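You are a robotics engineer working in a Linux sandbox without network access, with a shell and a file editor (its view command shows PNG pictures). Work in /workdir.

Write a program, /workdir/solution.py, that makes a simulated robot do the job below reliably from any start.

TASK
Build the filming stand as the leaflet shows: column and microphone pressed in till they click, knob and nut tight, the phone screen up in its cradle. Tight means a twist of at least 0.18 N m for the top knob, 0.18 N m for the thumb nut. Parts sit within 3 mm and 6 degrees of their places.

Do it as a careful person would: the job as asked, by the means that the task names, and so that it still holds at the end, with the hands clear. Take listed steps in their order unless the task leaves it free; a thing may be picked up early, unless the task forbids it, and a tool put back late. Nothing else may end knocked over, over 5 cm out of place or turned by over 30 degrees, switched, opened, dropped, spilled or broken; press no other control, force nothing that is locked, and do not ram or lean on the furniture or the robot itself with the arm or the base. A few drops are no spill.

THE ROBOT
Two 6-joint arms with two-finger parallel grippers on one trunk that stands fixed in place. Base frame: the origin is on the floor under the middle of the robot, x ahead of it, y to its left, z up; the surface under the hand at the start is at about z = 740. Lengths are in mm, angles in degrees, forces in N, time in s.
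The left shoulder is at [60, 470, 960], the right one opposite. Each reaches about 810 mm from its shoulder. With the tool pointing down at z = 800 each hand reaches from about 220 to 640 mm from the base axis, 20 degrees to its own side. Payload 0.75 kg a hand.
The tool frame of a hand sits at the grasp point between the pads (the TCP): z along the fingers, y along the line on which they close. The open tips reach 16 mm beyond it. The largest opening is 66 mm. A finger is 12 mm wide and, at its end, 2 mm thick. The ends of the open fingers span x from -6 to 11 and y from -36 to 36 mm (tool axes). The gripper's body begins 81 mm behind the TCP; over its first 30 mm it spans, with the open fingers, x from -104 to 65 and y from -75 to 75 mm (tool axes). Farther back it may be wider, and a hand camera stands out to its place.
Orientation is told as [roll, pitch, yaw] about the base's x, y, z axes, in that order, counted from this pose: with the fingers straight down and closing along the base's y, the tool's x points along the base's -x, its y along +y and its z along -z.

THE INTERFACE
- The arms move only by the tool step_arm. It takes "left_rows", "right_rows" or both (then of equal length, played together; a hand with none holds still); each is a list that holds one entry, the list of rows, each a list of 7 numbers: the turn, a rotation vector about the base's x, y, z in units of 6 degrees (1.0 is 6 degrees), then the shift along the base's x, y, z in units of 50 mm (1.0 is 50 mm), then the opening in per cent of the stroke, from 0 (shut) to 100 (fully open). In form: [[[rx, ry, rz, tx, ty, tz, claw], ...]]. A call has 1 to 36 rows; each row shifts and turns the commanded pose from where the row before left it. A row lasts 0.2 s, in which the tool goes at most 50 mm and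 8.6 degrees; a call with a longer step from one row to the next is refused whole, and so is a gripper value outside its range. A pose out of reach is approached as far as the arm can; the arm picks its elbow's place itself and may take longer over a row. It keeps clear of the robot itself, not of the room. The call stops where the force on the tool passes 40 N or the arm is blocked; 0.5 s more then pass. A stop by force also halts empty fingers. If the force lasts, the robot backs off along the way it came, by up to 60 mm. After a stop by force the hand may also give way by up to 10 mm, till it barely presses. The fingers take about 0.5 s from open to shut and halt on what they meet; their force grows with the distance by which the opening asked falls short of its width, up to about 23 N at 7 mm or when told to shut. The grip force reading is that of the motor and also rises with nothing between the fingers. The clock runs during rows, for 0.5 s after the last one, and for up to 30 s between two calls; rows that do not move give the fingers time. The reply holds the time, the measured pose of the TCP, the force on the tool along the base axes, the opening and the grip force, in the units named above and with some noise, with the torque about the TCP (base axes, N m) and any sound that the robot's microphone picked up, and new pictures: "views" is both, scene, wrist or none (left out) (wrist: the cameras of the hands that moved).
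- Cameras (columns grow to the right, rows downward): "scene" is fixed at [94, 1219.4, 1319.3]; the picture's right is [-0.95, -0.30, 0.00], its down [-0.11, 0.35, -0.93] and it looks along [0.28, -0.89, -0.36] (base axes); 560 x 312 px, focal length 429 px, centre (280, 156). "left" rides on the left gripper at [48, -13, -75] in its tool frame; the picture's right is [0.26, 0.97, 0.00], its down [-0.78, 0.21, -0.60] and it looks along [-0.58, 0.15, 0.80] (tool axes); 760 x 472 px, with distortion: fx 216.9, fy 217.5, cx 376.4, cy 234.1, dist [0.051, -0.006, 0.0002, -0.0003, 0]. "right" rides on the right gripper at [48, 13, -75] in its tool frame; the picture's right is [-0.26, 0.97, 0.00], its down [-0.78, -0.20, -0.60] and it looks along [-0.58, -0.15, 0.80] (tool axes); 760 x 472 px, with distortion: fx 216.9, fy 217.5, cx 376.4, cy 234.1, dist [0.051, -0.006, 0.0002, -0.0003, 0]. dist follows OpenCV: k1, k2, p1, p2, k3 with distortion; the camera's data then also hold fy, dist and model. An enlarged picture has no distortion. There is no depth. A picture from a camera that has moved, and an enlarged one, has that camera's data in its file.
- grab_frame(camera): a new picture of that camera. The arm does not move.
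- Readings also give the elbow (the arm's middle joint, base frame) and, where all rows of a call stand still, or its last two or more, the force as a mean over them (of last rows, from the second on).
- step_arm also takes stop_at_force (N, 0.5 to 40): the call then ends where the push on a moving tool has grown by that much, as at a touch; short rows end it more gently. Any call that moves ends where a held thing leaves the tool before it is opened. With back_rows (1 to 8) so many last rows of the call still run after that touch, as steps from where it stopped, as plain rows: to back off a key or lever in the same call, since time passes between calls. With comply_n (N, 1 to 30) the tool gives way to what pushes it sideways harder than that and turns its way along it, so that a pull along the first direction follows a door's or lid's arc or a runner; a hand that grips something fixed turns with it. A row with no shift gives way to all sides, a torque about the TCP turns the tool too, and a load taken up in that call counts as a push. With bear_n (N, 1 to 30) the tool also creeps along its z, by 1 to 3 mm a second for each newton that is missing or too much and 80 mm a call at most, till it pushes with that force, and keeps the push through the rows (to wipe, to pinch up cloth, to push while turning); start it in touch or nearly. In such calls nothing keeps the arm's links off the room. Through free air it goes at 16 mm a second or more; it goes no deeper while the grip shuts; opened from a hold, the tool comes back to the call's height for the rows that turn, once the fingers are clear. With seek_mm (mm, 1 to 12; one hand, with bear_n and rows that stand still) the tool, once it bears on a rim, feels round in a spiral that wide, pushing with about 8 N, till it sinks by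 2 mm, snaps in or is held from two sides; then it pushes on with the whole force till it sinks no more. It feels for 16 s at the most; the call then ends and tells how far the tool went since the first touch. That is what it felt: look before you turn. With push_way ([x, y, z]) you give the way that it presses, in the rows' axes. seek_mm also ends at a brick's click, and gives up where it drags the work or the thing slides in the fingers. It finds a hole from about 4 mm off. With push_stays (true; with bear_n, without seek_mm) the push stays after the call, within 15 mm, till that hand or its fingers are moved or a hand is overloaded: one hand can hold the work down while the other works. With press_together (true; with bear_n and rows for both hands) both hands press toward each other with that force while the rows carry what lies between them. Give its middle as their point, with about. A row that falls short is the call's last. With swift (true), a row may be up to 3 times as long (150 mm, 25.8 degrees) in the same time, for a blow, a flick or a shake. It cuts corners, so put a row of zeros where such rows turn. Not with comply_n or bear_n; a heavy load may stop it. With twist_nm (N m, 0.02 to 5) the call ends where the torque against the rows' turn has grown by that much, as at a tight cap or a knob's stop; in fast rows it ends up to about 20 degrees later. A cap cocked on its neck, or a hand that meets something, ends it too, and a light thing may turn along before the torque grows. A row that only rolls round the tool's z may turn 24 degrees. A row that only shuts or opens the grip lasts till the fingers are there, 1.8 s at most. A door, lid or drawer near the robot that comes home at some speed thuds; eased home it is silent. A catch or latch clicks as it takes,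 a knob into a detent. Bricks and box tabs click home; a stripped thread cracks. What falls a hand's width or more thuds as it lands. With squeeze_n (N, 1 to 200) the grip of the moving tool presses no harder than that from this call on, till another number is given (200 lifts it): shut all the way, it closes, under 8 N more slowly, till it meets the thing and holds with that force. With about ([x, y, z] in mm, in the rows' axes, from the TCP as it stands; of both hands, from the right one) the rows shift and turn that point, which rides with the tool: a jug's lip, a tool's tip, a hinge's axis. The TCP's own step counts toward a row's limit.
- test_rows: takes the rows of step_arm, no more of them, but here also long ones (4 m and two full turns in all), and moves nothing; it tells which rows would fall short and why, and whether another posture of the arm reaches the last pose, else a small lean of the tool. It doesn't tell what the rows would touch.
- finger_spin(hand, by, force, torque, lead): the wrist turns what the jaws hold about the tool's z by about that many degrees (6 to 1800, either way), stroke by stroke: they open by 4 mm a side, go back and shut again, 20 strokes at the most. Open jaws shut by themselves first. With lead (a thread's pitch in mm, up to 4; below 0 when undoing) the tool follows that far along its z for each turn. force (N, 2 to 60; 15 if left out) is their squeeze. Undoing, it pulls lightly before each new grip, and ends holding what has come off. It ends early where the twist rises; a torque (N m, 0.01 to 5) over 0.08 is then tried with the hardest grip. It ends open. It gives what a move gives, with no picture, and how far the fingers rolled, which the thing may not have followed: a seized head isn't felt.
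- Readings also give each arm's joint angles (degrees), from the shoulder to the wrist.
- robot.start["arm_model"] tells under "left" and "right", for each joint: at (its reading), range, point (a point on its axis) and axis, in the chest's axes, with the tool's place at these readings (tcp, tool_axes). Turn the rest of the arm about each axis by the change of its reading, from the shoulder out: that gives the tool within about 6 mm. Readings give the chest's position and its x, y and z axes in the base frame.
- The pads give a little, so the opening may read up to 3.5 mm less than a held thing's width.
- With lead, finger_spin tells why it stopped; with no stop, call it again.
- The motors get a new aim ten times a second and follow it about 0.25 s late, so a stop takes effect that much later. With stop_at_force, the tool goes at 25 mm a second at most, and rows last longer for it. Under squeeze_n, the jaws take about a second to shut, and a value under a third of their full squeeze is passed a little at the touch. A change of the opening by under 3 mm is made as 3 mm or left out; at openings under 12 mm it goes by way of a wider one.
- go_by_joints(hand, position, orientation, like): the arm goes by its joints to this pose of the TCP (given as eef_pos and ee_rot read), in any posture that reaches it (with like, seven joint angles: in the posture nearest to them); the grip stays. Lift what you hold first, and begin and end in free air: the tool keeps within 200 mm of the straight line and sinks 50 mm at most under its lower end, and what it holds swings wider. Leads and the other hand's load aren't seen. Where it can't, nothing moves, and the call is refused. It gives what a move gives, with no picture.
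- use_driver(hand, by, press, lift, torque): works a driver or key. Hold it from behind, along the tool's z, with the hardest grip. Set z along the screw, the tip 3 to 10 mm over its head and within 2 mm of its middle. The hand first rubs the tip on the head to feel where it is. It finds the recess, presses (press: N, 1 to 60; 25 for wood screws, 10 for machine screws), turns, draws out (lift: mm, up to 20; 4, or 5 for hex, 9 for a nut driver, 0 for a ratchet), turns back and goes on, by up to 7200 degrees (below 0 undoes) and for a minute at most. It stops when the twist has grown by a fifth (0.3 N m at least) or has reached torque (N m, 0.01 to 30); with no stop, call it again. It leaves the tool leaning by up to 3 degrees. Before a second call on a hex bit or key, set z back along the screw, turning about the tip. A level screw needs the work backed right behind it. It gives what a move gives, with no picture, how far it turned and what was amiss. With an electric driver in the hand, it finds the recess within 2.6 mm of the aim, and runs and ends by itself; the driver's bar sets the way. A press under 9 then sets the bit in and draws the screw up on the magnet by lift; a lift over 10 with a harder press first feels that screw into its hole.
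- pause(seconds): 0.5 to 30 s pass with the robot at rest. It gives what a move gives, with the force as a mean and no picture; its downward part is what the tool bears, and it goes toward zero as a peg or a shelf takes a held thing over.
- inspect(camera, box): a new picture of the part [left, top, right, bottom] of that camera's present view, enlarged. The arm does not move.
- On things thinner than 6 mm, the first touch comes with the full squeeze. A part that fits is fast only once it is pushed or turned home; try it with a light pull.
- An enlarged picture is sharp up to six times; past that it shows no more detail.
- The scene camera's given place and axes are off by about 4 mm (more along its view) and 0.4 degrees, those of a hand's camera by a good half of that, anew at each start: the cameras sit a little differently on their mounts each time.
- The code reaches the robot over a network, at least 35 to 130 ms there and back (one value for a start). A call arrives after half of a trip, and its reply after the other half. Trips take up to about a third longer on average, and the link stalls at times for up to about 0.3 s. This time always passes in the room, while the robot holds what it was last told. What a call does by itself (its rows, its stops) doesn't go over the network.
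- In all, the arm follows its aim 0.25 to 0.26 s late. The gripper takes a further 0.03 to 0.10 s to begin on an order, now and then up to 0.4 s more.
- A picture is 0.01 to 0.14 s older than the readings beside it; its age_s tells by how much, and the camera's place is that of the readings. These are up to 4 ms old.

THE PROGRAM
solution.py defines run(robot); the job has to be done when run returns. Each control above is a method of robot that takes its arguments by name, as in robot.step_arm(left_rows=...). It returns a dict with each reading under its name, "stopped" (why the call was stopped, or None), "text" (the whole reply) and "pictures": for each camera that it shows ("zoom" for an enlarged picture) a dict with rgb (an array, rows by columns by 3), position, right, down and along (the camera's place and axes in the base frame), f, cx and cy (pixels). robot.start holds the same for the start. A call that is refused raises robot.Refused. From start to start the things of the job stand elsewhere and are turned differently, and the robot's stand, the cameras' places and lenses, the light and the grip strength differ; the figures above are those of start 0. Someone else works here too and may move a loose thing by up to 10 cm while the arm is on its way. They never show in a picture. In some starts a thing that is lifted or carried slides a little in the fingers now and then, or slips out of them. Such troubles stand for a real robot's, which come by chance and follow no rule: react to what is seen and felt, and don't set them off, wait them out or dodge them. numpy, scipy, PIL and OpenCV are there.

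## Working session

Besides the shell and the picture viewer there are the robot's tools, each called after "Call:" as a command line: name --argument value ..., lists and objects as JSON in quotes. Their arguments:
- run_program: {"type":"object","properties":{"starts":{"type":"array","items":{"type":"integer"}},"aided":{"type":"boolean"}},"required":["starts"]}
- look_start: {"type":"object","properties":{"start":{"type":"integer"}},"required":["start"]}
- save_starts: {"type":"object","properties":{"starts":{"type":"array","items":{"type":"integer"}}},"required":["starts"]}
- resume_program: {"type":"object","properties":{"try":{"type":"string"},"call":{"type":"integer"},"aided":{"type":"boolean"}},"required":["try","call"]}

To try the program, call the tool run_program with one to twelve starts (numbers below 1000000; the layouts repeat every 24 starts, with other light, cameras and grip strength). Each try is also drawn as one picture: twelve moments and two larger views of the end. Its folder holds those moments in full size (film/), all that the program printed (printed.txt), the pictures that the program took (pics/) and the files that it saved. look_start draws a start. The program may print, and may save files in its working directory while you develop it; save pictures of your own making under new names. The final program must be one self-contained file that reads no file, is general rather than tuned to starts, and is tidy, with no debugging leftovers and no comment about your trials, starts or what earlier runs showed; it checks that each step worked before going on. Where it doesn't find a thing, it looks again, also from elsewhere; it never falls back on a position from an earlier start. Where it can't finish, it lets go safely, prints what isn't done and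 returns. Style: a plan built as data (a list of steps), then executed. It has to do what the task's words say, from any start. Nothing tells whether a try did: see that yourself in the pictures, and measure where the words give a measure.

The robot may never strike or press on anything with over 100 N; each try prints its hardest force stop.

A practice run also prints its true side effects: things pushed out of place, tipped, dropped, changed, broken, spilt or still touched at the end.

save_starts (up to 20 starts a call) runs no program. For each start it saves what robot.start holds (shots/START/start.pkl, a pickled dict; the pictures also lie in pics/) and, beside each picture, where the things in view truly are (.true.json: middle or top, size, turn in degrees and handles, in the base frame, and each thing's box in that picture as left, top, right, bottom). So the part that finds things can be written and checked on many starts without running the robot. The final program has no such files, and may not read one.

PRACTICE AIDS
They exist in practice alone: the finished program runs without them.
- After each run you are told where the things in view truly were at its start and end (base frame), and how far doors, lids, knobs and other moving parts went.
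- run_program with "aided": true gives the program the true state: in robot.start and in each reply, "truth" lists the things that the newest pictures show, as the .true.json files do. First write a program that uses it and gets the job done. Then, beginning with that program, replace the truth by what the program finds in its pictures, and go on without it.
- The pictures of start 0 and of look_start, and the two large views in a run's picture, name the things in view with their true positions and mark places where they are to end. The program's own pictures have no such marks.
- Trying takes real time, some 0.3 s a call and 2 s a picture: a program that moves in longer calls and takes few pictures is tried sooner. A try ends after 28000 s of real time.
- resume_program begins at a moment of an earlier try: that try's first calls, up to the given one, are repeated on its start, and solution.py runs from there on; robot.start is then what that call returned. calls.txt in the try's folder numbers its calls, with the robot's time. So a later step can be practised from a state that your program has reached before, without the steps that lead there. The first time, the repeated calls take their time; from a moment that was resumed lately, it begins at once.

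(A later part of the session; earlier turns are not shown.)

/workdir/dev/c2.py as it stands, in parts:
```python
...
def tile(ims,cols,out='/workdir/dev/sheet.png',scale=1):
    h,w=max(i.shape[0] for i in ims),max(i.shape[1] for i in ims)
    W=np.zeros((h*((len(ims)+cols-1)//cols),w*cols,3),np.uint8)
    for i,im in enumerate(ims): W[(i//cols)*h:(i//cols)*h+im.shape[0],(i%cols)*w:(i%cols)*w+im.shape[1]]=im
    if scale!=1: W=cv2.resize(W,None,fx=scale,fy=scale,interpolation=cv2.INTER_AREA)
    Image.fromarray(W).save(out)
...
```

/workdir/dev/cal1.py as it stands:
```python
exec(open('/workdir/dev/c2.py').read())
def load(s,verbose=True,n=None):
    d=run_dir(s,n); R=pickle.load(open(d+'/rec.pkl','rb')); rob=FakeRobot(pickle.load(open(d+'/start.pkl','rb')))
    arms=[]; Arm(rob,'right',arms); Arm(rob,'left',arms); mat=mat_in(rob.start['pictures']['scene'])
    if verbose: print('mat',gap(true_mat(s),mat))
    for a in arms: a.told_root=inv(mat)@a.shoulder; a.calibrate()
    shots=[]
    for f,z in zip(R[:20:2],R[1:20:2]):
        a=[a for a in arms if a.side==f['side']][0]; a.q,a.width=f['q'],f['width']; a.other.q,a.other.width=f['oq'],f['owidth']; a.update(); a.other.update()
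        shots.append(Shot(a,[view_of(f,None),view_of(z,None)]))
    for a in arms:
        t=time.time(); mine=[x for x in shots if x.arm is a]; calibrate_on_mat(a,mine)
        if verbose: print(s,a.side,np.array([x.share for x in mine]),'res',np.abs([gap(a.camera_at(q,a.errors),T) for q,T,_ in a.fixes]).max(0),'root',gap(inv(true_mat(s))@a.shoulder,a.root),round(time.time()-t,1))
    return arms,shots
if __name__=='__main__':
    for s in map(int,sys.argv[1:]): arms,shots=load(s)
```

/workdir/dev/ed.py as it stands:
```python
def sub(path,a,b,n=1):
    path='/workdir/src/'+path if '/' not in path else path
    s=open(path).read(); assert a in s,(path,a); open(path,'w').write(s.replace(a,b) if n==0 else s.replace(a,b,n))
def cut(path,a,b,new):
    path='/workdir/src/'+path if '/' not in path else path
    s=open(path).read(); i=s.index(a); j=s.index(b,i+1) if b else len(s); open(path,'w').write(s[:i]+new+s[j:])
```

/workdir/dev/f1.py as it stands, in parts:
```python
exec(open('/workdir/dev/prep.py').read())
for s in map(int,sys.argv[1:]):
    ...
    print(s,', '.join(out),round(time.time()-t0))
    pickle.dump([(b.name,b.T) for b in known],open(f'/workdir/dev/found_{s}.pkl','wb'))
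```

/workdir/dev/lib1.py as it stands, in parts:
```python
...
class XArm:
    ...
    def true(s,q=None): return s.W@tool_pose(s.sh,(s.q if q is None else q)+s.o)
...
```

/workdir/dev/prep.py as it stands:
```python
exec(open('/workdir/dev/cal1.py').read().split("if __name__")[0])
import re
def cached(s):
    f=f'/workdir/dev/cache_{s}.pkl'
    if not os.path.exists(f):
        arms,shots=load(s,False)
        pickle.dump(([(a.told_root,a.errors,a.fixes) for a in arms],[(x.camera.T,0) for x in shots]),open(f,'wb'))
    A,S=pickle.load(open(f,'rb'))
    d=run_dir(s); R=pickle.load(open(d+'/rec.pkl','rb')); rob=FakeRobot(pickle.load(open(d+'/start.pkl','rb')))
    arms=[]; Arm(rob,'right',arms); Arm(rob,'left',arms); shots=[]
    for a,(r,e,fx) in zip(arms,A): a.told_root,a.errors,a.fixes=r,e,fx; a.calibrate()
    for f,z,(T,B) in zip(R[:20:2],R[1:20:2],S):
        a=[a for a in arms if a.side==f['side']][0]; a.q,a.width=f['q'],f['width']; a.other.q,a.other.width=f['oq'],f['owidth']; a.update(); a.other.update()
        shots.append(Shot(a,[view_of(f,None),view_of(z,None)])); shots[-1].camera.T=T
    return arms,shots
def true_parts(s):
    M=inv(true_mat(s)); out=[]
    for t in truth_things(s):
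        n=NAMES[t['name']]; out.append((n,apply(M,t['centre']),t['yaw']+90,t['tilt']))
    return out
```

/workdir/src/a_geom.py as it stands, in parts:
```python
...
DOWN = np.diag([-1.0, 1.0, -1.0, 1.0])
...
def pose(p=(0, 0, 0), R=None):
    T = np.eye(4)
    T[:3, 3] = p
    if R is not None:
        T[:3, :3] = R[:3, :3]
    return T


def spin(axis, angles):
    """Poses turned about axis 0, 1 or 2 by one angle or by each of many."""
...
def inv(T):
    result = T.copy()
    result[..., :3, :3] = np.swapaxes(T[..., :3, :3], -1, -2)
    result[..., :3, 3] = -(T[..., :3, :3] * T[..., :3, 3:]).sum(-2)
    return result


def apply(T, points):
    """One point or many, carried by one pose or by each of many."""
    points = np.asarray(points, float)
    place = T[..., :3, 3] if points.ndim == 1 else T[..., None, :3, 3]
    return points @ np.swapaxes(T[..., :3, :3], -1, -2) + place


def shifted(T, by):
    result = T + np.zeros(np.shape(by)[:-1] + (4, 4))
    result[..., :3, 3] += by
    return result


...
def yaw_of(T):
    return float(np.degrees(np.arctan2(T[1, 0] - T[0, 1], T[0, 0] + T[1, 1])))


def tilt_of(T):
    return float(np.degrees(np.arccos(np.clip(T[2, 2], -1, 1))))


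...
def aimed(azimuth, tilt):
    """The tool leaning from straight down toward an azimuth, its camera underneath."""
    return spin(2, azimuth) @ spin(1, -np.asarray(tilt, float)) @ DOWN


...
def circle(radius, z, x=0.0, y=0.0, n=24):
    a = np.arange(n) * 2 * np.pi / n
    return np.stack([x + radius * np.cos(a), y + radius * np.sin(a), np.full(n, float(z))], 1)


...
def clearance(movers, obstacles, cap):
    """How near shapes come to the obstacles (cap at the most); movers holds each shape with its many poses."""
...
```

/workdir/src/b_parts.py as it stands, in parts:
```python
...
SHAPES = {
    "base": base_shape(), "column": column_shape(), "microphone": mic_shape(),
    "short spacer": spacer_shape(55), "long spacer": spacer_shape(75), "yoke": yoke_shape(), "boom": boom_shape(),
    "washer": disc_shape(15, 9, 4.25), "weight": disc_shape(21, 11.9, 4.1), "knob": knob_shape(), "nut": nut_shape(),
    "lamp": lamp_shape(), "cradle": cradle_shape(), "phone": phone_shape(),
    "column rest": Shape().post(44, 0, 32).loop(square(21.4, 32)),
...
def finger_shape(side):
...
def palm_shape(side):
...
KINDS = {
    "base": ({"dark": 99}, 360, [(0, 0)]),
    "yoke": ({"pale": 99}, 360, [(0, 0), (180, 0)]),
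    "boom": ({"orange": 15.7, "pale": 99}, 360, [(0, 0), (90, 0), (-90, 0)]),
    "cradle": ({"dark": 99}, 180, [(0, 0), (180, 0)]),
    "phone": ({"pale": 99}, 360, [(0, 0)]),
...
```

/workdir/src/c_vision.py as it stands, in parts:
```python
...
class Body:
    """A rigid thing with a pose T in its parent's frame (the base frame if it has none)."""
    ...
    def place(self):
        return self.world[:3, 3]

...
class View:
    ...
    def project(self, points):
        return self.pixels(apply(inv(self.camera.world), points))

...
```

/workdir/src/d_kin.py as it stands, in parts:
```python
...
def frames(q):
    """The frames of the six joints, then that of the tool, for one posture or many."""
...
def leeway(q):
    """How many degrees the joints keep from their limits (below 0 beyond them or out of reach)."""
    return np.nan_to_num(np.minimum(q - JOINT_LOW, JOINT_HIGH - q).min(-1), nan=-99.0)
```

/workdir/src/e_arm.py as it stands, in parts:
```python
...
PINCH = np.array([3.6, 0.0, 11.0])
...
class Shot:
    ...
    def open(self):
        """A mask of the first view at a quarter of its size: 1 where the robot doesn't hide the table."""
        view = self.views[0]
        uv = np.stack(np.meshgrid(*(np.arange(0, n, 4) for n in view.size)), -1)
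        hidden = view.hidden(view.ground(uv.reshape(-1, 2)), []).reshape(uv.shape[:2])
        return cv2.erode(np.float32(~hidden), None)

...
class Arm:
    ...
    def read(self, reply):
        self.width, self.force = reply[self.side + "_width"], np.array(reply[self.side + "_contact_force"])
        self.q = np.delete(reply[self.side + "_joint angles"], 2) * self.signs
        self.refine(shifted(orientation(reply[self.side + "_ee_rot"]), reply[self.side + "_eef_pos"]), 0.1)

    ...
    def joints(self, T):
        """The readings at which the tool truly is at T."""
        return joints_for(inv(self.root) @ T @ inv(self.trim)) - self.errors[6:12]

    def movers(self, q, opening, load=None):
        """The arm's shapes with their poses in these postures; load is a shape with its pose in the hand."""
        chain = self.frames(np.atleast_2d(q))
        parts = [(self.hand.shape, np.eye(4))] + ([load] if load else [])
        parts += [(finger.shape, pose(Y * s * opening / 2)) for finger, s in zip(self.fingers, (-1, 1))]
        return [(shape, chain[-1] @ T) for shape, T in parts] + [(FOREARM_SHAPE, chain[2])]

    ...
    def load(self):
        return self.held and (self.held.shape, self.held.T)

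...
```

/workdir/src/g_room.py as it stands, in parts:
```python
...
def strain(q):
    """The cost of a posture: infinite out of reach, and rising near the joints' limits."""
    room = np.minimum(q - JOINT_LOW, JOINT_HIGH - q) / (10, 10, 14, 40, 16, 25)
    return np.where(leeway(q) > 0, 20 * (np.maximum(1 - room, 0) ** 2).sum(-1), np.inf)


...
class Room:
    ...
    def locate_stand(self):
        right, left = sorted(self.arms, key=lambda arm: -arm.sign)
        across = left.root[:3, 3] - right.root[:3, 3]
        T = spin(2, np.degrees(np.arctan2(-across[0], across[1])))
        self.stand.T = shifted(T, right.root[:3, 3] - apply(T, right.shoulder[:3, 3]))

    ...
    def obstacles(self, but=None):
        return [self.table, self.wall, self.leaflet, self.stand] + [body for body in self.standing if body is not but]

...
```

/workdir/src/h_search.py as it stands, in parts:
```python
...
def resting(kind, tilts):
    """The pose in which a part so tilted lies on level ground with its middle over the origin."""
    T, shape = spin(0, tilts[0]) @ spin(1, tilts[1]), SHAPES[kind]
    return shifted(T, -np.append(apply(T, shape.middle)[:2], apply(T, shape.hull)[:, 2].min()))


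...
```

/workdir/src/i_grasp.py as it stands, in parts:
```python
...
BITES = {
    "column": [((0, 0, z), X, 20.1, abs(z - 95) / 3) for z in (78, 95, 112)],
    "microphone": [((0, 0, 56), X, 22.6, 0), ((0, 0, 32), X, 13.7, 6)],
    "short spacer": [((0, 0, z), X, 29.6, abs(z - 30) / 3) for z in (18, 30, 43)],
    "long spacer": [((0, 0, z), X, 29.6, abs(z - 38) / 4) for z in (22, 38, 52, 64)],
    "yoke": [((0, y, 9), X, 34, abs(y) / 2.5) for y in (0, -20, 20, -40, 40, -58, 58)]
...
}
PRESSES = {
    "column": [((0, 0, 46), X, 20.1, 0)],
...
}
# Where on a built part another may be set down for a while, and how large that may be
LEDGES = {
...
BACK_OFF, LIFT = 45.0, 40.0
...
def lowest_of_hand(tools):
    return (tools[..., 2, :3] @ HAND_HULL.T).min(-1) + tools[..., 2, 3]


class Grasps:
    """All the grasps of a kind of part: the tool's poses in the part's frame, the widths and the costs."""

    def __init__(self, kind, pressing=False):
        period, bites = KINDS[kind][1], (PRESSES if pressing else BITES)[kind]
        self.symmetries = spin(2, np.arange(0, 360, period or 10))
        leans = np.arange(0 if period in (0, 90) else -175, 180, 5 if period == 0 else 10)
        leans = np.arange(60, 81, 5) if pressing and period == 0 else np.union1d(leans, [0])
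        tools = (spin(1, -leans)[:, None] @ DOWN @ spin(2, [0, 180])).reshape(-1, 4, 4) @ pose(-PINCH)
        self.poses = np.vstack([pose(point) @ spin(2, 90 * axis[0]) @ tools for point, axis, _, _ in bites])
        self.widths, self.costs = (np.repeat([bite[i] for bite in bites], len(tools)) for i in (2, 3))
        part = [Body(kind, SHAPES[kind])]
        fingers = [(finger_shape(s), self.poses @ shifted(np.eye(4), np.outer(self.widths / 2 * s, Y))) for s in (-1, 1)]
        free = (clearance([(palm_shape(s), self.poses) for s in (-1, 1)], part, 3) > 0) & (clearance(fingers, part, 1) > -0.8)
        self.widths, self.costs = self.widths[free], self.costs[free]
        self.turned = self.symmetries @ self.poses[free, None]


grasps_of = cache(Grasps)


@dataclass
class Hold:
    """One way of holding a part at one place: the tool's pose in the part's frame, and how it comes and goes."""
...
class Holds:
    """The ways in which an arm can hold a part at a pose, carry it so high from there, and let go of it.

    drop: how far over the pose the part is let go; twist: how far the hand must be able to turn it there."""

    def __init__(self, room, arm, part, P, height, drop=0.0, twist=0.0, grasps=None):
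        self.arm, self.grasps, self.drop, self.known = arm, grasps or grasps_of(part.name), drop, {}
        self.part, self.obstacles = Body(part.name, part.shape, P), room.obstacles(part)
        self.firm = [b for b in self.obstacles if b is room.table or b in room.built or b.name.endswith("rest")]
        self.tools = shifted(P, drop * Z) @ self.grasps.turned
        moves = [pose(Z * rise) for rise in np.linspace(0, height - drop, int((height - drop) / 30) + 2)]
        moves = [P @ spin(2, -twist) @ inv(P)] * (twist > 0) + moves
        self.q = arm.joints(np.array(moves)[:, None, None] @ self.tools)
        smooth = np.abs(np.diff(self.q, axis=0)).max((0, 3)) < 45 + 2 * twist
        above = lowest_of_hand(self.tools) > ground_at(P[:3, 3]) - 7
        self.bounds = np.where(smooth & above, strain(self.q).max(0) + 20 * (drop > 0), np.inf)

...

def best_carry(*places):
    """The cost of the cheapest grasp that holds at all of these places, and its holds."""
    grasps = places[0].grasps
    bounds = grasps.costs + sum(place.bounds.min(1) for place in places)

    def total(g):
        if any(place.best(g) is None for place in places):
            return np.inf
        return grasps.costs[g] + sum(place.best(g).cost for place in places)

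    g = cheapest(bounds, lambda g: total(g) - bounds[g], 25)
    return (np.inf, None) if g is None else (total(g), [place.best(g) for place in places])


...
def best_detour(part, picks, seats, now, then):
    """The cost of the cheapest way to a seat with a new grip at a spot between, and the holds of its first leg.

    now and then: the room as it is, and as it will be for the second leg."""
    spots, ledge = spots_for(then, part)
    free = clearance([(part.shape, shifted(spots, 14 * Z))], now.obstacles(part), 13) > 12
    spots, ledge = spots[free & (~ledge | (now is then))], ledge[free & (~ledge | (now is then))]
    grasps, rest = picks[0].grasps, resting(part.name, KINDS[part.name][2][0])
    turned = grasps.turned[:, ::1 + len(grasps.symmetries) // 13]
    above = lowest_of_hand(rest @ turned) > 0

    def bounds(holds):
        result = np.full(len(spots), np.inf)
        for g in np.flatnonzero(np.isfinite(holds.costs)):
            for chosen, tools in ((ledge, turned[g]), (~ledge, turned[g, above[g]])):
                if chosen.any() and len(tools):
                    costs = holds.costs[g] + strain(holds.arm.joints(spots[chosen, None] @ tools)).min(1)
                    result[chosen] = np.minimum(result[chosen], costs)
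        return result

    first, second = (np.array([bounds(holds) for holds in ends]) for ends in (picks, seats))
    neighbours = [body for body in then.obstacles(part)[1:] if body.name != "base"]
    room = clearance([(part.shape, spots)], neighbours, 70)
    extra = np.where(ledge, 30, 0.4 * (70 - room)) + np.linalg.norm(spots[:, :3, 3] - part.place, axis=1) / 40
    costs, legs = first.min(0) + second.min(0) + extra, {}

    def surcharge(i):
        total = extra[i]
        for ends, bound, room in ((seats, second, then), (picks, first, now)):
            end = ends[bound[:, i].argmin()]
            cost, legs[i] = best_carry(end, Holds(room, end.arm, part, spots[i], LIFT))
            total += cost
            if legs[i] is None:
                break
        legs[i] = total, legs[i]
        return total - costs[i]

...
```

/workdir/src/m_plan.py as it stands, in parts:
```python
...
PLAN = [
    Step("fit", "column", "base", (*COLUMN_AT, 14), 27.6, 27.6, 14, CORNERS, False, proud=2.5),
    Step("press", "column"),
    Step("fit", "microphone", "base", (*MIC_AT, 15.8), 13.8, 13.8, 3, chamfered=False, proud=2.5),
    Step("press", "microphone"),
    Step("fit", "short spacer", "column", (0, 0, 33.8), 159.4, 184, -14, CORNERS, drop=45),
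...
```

```bash
cd /workdir && python3 - <<'E'
exec(open('dev/ed.py').read())
cut('i_grasp.py','PRESSES = {','# Where on a built part','''# Where a built part may be pressed down (at a width of 0: with the tips of the shut fingers), and the tool's leans
LEANS = np.union1d(np.arange(-175, 180, 10), [0])
PRESSES = {
    "column": ([((0, 0, 46), X, 20.1, 0)], LEANS[LEANS >= 0]),
    "microphone": ([((0, 6, 85), X, 0, 0)], np.arange(60, 81, 5)),
    "base": ([((x, y, 22), axis, 0, np.hypot(x + 15, y) / 6) for x in (-58, -22) for y in (-55, -20, 20, 55)
              for axis in circle(1, 0, n=18)], np.arange(15, 76, 15)),
}
''')
cut('i_grasp.py','class Grasps:','@dataclass','''class Grasps:
    """Grasps of a kind of part: the tool's poses in the part's frame, in all its symmetries, the widths and costs."""

    def __init__(self, kind, poses, widths, costs):
        self.turned = spin(2, np.arange(0, 360, KINDS[kind][1] or 10)) @ poses[:, None]
        self.widths, self.costs = np.array(widths), np.array(costs)


@cache
def grasps_of(kind, pressing=False):
    leans = {0: np.arange(0, 180, 5), 90: np.arange(0, 180, 10)}.get(KINDS[kind][1], LEANS)
    bites, leans = PRESSES[kind] if pressing else (BITES[kind], leans)
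    tools = (spin(1, -leans)[:, None] @ DOWN @ spin(2, [0, 180])).reshape(-1, 4, 4) @ pose(-PINCH)
    poses = np.vstack([pose(point) @ spin(2, np.degrees(np.arctan2(*axis[:2]))) @ tools for point, axis, _, _ in bites])
    widths, costs = (np.repeat([bite[i] for bite in bites], len(tools)) for i in (2, 3))
    part = [Body(kind, SHAPES[kind], pose(z * Z)) for z in (-2, 2)]
    fingers = [(finger_shape(s), poses @ shifted(np.eye(4), np.outer(widths / 2 * s, Y))) for s in (-1, 1)]
    free = (clearance([(palm_shape(s), poses) for s in (-1, 1)], part, 3) > 0) & (clearance(fingers, part, 1) > -0.8)
    return Grasps(kind, poses[free], widths[free], costs[free])


''')
cut('i_grasp.py','    drop: how far over the pose','        self.firm','''    drop: how far over the pose the part is let go; twist: how far the hand must be able to turn it there;
    keep_off: more bodies to keep clear of."""

    def __init__(self, room, arm, part, P, height, drop=0.0, twist=0.0, grasps=None, keep_off=()):
        self.arm, self.grasps, self.drop, self.known = arm, grasps or grasps_of(part.name), drop, {}
        self.part, self.obstacles = Body(part.name, part.shape, P), room.obstacles(part) + list(keep_off)
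''')
sub('i_grasp.py','''        moves = [P @ spin(2, -twist) @ inv(P)] * (twist > 0) + moves
''','''        moves = list(P @ spin(2, np.arange(-twist, 0, 15)) @ inv(P)) + moves
''')
sub('i_grasp.py','< 45 + 2 * twist','< 45')
sub('i_grasp.py','''def best_carry(''','''class Held:
    """The one way in which an arm holds what it has in its hand."""

    def __init__(self, arm):
        self.arm, self.bounds, self.costs = arm, np.zeros((1, 1)), np.zeros(1)
        self.grasps = Grasps(arm.held.name, inv(arm.held.T)[None], [arm.width + 0.8], [0])

    def best(self, _):
        return Hold(self.arm, self.arm.held, inv(self.arm.held.T), self.arm.width, 0, Z, self.arm.q[None], 0, 0)


def best_carry(''')
cut('i_grasp.py','    grasps, rest = picks[0].grasps','    neighbours =','''    rest = resting(part.name, KINDS[part.name][2][0])

    def bounds(holds):
        result = np.full(len(spots), np.inf)
        for g in np.flatnonzero(np.isfinite(holds.costs)):
            turned = holds.grasps.turned[g, ::1 + holds.grasps.turned.shape[1] // 13]
            for chosen, tools in ((ledge, turned), (~ledge, turned[lowest_of_hand(rest @ turned) > 0])):
                if chosen.any() and len(tools):
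                    costs = holds.costs[g] + strain(holds.arm.joints(spots[chosen, None] @ tools)).min(1)
                    result[chosen] = np.minimum(result[chosen], costs)
        return result

    first, second = (np.array([bounds(holds) for holds in ends] or [0 * ledge]) for ends in (picks, seats))
''')
sub('i_grasp.py','''((seats, second, then), (picks, first, now)):
            end = ends[bound[:, i].argmin()]
            cost, legs[i] = best_carry(end, Holds(room, end.arm, part, spots[i], LIFT))''','''((seats, second, then), (picks, first, now))[not seats:]:
            end = ends[bound[:, i].argmin()]
            cost, legs[i] = best_carry(end, Holds(room, end.arm, part, spots[i], LIFT, grasps=end.grasps))''')
E
cat > dev/p1.py <<'E'
exec(open('/workdir/dev/prep.py').read())
import copy
def desc(h): 
    T=h.arm.frames(h.postures[0])[-1]; return '%s%.0f%s%s:%.0f'%(h.arm.side[0],180-tilt_of(T),'u' if T[2,0]<0 else '^','d' if h.drop else '',h.cost)
def world(s):
    arms,shots=cached(s); room=Room(arms); room.locate_stand()
    room.things=[Body(n,SHAPES[n],T) for n,T in pickle.load(open(f'/workdir/dev/found_{s}.pkl','rb'))]
    if s==7: [b for b in room.things if b.name=='column'][0].T=pose((100,-165,4))
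    room.built=[room.things[0]]; return arms,room
for s in map(int,sys.argv[1:]):
    arms,room=world(s)
    built={'base':room.things[0]}; done=room.built; out=[]; t0=time.time()
    for st in PLAN:
        if st.action=='tighten':
            part=built[st.part]; txt=st.part+' turn:'
            for tw in (105,90,75,60,45,30):
                c,h=min((best_carry(Holds(room,a,part,part.world,10,0,tw)) for a in arms),key=lambda r:r[0])
                if h:
                    h=h[0]; ko=[Body('',sh,T) for sh,P in h.arm.movers(h.postures,h.opening) for T in P]; t=time.time()
                    c2,h2=best_carry(Holds(room,h.arm.other,done[0],done[0].world,0,grasps=grasps_of('base',True),keep_off=ko))
                    txt+=' %d[%s|%s(%.0fs)]'%(tw,desc(h),h2 and desc(h2[0])+str(apply(h2[0].grasp,PINCH)[:2].round()),time.time()-t)
                    if c<40: break
            out.append(txt)
        if st.action!='fit': continue
        seat=built[st.host].world@pose(st.seat); txt=st.part[:5]+':'
        for leg in range(3):
            t=time.time(); res=[]
            for part in [b for b in room.things if b.name==st.part and b not in done]:
                picks=[Holds(room,a,part,part.world,40) for a in arms]; seats=[Holds(room,a,part,seat,st.clear+20,d) for a in arms for d in {0,st.drop}]
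                res+=[(*best_carry(p,q),part,True,picks,seats) for p in picks for q in seats if p.arm is q.arm]
            c,h,part,direct,picks,seats=min(res,key=lambda r:r[0])
            if c>130:
                c2,h2=best_detour(part,picks,seats,room,room)
                if c2+40<c: c,h,direct=c2,h2,False
            if h is None: txt+='NONE'+str(part.place.round())+str([(x.arm.side[0],round(min(999,x.costs.min()))) for x in picks+seats]); break
            txt+='%.0f[%s|%s](%.0fs)'%(c,desc(h[0]),desc(h[1]),time.time()-t)
            if direct: break
            part.T=h[1].part.T; txt+=str(part.place.round())
        if leg or c>80: out.append(txt)
        part.T=seat; built[st.part]=part; done.append(part)
    print(s,'\n  '.join(out).replace('. ',' ').replace('.]',']'),round(time.time()-t0),flush=True)
E
(python3 dev/p1.py 0 1 4 5 > /tmp/a.txt 2>&1 &) ; python3 dev/p1.py 7 8 9 13 > /tmp/b.txt 2>&1; sleep 20; cat /tmp/a.txt /tmp/b.txt | tr -s ' '
```

```text
0 yoke:87[l25^:6|l25^:5](3s)[ 32 567 -6]69[l55u:53|l55u:0](0s)
 boom:40[l5^:1|l5^:0](3s)[ -5 261 -0]37[l45^:23|l45^:0](0s)
 knob turn: 75[l50u:3|r30^:11[-22 -20](0s)]
 lamp:15[r66u:0|r65u:1](1s)[-120 120 0]0[l5^:0|l5^:0](0s)
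 nut turn: 60[l60u:9|r30^:11[-22 -20](0s)] 12
1 yoke:110[l35u:9|l35u:9](3s)[-45 8 11]38[r35u:15|r35u:0](0s)
 long :NONE[126 47 0][('r', 999), ('l', 999), ('r', 1), ('r', 20), ('l', 999), ('l', 999)]
 boom:31[l6u:3|l5u:7](3s)[-43 210 -0]17[r35u:11|r35u:0](0s)
 knob turn: 105[r15u:0|l45u:6[-22 55](0s)]
 nut turn: 105[r35u:3|l45u:6[-22 55](0s)] 13
4 boom:35[l25u:4|l25u:9](3s)[-76 174 -0]16[r35^:10|r35^:0](0s)
 knob turn: 105[r45u:2|l60u:17[-22 -20](0s)]
 weigh:86[r51u:70|r50u:0](1s)
 nut turn: 90[r50u:10|l60u:17[-22 -20](0s)] 10
5 colum:149[r36^:108|r38^:0](1s)[ -64 -107 27]4[l32u:0|l60^:4](0s)
 yoke:30[l5^:3|l5^:0](4s)[-25 546 -6]14[l45u:9|l45u:5](0s)
 knob turn: 105[l50u:6|r60u:14[-22 -20](0s)]
 lamp:52[r25u:0|r25u:0](1s)[ -30 -120 0]24[l50^:24|l50^:0](0s)
 weigh:83[r26^:4|r25^:6](7s)[-73 -55 12]32[l45u:9|l45u:15](1s)
 weigh:76[r25^:5|r25^:6](9s)[-73 -55 12]23[l45u:9|l45u:5](0s)
 nut:45[r33u:2|r35u:2](4s)[-73 -55 12]3[l60u:1|l60u:2](0s)
 nut turn: 75[l50u:12|r60u:14[-22 -20](0s)] 31
7 short:NONE[115 12 0][('r', 999), ('l', 999), ('r', 2), ('r', 20), ('l', 999), ('l', 999)]
 yoke:138[l46u:29|l45u:19](2s)
 long :18[l20u:4|l20u:4](3s)[-120 200 0]8[r50^:4|r50^:4](0s)
 boom:40[l25^:13|l25^:6](3s)[-76 174 -0]15[r35u:9|r35u:0](0s)
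 knob turn: 105[r45u:3|l60u:20[-22 20](0s)]
 nut turn: 90[r55u:6|l60u:20[-22 20](0s)] 15
8 yoke:106[l45u:87|l45u:4](0s)
 long :NONE[145 115 -0][('r', 999), ('l', 999), ('r', 4), ('r', 20), ('l', 1), ('l', 20)]
 boom:38[l5^:0|l5^:0](3s)[ 25 261 -0]34[l45^:26|l45^:2](0s)
 knob turn: 90[l50u:6|r60u:13[-22 -20](0s)]
 lamp:13[r40^:0|r40^:1](1s)[-120 120 0]0[l5^:0|l5^:0](0s)
 nut turn: 60[l55u:9|r60u:13[-22 -20](0s)] 12
9 colum:15[r37^:0|r38^:0](2s)[ -23 -450 10]4[r32^:0|r60u:4](0s)
 boom:NONE[138 109 0][('r', 999), ('l', 999), ('r', 3), ('l', 3)]
 knob turn: 105[l35u:1|r45^:5[-22 20](0s)]
 nut turn: 105[l50u:17|r45^:5[-22 20](0s)] 9
13 colum:129[r30u:8|r32u:36](2s)[29 62 27]37[l22^:14|l70u:17](0s)
 yoke:148[l25^:33|l25^:10](1s)[ 88 553 -6]98[l35u:8|l35u:0](0s)
 boom:89[l15u:7|l15u:3](2s)[-16 254 -0]77[l55u:55|l55u:0](0s)
 knob turn: 60[l55u:6|r45^:0[-22 -20](0s)]
 lamp:24[r47^:2|r45^:11](1s)[-120 120 0]0[l15u:0|l15u:0](0s)
 weigh:110[r26^:5|r25^:6](5s)[-73 -55 12]57[l60u:11|l60ud:37](1s)
 weigh:109[r26^:5|r25^:6](5s)[-73 -55 12]57[l60u:11|l60ud:37](1s)
 nut turn: 19
```

```bash
cd /workdir && cat > dev/p2.py <<'E'
exec(open('/workdir/dev/p1.py').read().split('for s in map')[0])
def upto(room,k):
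    built={'base':room.things[0]}
    for st in PLAN[:k]:
        if st.action=='fit':
            part=[b for b in room.things if b.name==st.part and b not in room.built][0]; part.T=built[st.host].world@pose(st.seat); built[st.part]=part; room.built.append(part)
    return built
if __name__=='__main__':
  for s,name in ((1,'long spacer'),(7,'short spacer'),(8,'long spacer'),(9,'boom')):
    out=[]
    for k in (0,2,4,5,6):
        arms,room=world(s); upto(room,k); part=[b for b in room.things if b.name==name][0]
        if part in room.built: break
        out.append((k,[round(min(999,Holds(room,a,part,part.world,40).costs.min())) for a in arms]))
    print(s,name,out)
  arms,room=world(13); B=upto(room,17); nut=B['nut']; a=arms[1]; obst=room.obstacles(nut)
  for z in (10,13,15):
    print('z',z,'az',*['%3d'%x for x in range(-5,-85,-5)])
    for tilt in range(50,91,5):
        row=[]
        for az in range(-5,-85,-5):
            T=shifted(aimed(az,tilt),apply(nut.world,Z*z))@pose(-PINCH); best='  .'
            for F in (T,T@spin(2,180)):
                F=shifted(F,apply(nut.world,Z*z)-apply(F,PINCH)); q=a.joints(F)
                if leeway(q)>0:
                    c=min(clearance(a.movers(q,w),obst,9)[0] for w in (25.5,34)); best='%3d'%max(np.floor(c),-99 if best=='  .' else int(best))
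            row.append(best)
        print('  t',tilt,'',*row)
E
python3 dev/p2.py
```

```text
1 long spacer [(0, [4, 999]), (2, [999, 999]), (4, [999, 999]), (5, [999, 999]), (6, [999, 999])]
7 short spacer [(0, [10, 999]), (2, [999, 999]), (4, [999, 999])]
8 long spacer [(0, [999, 6]), (2, [999, 6]), (4, [999, 6]), (5, [999, 6]), (6, [999, 999])]
9 boom [(0, [999, 999]), (2, [999, 999]), (4, [999, 999]), (5, [999, 999]), (6, [999, 999])]
z 10 az  -5 -10 -15 -20 -25 -30 -35 -40 -45 -50 -55 -60 -65 -70 -75 -80
  t 50    .   .   .   .   .   .   .   .   .   .   .   .   .   .   .   .
  t 55    .   .   .   .   .   .   .   .   2   .   .   .   .   .   .   .
  t 60    .   .   .   3   3   3   2   2   3   3   3   .   .   .   .   .
  t 65    .   .   3   3   3   3   3   3   3   3   3   3   .   .   .   .
  t 70    .   1   2   2   2   .   .   .   .   2   3   3   3   .   .   .
  t 75  -18  -7  -7  -5  -3   .   .   .   .   0   1   3   3   3   .   .
  t 80  -10 -10  -8  -8  -8   .   .   .   .  -3   0   1   4   4   .   .
  t 85   -8  -8  -8  -8  -8  -7   .   .  -6  -5  -2   0   2   2   .   .
  t 90  -13 -13 -10  -8  -8  -8   .   .  -7  -6  -4   0   1   1   .   .
z 13 az  -5 -10 -15 -20 -25 -30 -35 -40 -45 -50 -55 -60 -65 -70 -75 -80
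  t 50    .   .   .   .   .   .   .   .   .   .   .   .   .   .   .   .
  t 55    .   .   .   .   .   .   .   .   .   .   .   .   .   .   .   .
  t 60    .   .   .   4   5   5   5   5   5   5   5   .   .   .   .   .
  t 65    .   .   5   5   5   5   5   5   5   5   5   6   .   .   .   .
  t 70    .   4   4   4   4   .   .   .   .   4   5   6   6   .   .   .
  t 75  -19  -5  -5  -3  -2   .   .   .   .   1   3   5   6   6   .   .
  t 80   -8  -9  -8  -7  -5   .   .   .   .   0   1   4   4   7   .   .
  t 85   -9  -9  -8  -8  -8  -7   .   .  -4  -4   0   2   4   5   .   .
  t 90  -11 -11 -10  -8  -8  -8   .   .  -6  -5  -3   1   3   4   .   .
z 15 az  -5 -10 -15 -20 -25 -30 -35 -40 -45 -50 -55 -60 -65 -70 -75 -80
  t 50    .   .   .   .   .   .   .   .   .   .   .   .   .   .   .   .
  t 55    .   .   .   .   .   .   .   .   .   .   .   .   .   .   .   .
  t 60    .   .   .   4   7   7   6   6   7   7   7   .   .   .   .   .
  t 65    .   .   7   7   7   7   7   7   7   7   7   8   .   .   .   .
  t 70    .   5   6   6   6   7   .   .   .   6   6   7   8   .   .   .
  t 75  -19  -3  -3  -1   0   .   .   .   .   3   5   6   7   8   .   .
  t 80   -7  -7  -8  -7  -3   .   .   .   .   1   2   5   6   7   .   .
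  t 85  -10 -10  -8  -8  -8  -7   .   .  -3  -2   0   4   4   7   .   .
  t 90   -9  -9  -8  -8  -8  -8   .   .  -5  -5  -2   3   3   6   .   .
```

```bash
cd /workdir && python3 - <<'E'
exec(open('/workdir/dev/p2.py').read().split("if __name__")[0])
arms,room=world(9); 
for b in room.things: print(b.name,b.place.round(),round(yaw_of(b.world)),end='; ')
arms,shots=cached(9); b=[x for x in room.things if x.name=='boom'][0]
ims=[]
for sh in shots[5:]:
    v=sh.views[0]; im=v.rgb.copy()
    P=np.array([(168,-260,0),(168,410,0),(292,410,275),(292,-260,275)],float)
    for a,c in zip(P,np.roll(P,1,0)):
        for p in v.project(np.linspace(a,c,80)): cv2.circle(im,(int(p[0]),int(p[1])),1,(255,0,0),-1)
    ims.append(im[::-1,::-1])
tile(ims[:1]+ims[2:],2,scale=.8)
for s in range(14):
    for c in ('scene','left','right'):
        for t in json.load(open(f'/workdir/shots/{s}/pics/000_{c}.true.json'))['things']:
            if 'leaf' in t['name']: print(s,t)
E
grep -ho "stand leaflet middle[^;]*" -r runs/*/printed.txt 2>/dev/null | head -3; cat dev/leaf.py | cut -c1-200 | head -12
```

```text
base [-15.   0.  -0.] 0; yoke [134. 352.   0.] 104; boom [138. 109.   0.] -97; cradle [-100.  315.    0.] 0; phone [ -90. -200.   12.] 0; column rest [ 101. -165.    0.] 0; column [ 106. -284.   19.] 76; lamp [ 144. -321.    2.] 2; lamp [ 132. -396.    1.] -3; long spacer [128. -51.   0.] 7; short spacer [-21. 290.   0.] 93; microphone rest [ -90. -366.   -1.] 1; microphone [  44. -268.    5.] -147; weight [  10. -155.    0.] -2; weight [  -2. -228.    0.] -3; knob [  48. -363.   -1.] 1; washer [  83. -310.   -0.] 3; nut [ -59. -331.   -1.] 0; import pickle,numpy as np,cv2
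from PIL import Image
o=pickle.load(open('runs/005_start0/leaf.pkl','rb'))
# plane guess
c=np.array([789,110,873.]); 
import sys
tilt=np.radians(float(sys.argv[1]))
u=np.array([0,-1,0.]); v=-np.array([np.sin(tilt),0,np.cos(tilt)])
S=4.2;W,H=1800,1400
X,Y=np.meshgrid((np.arange(W)-W/2)/S,(np.arange(H)-H/2)/S)
P=c+X[...,None]*u+Y[...,None]*v
for name,idx in (('a',range(1,7)),('b',range(8,14))):
```

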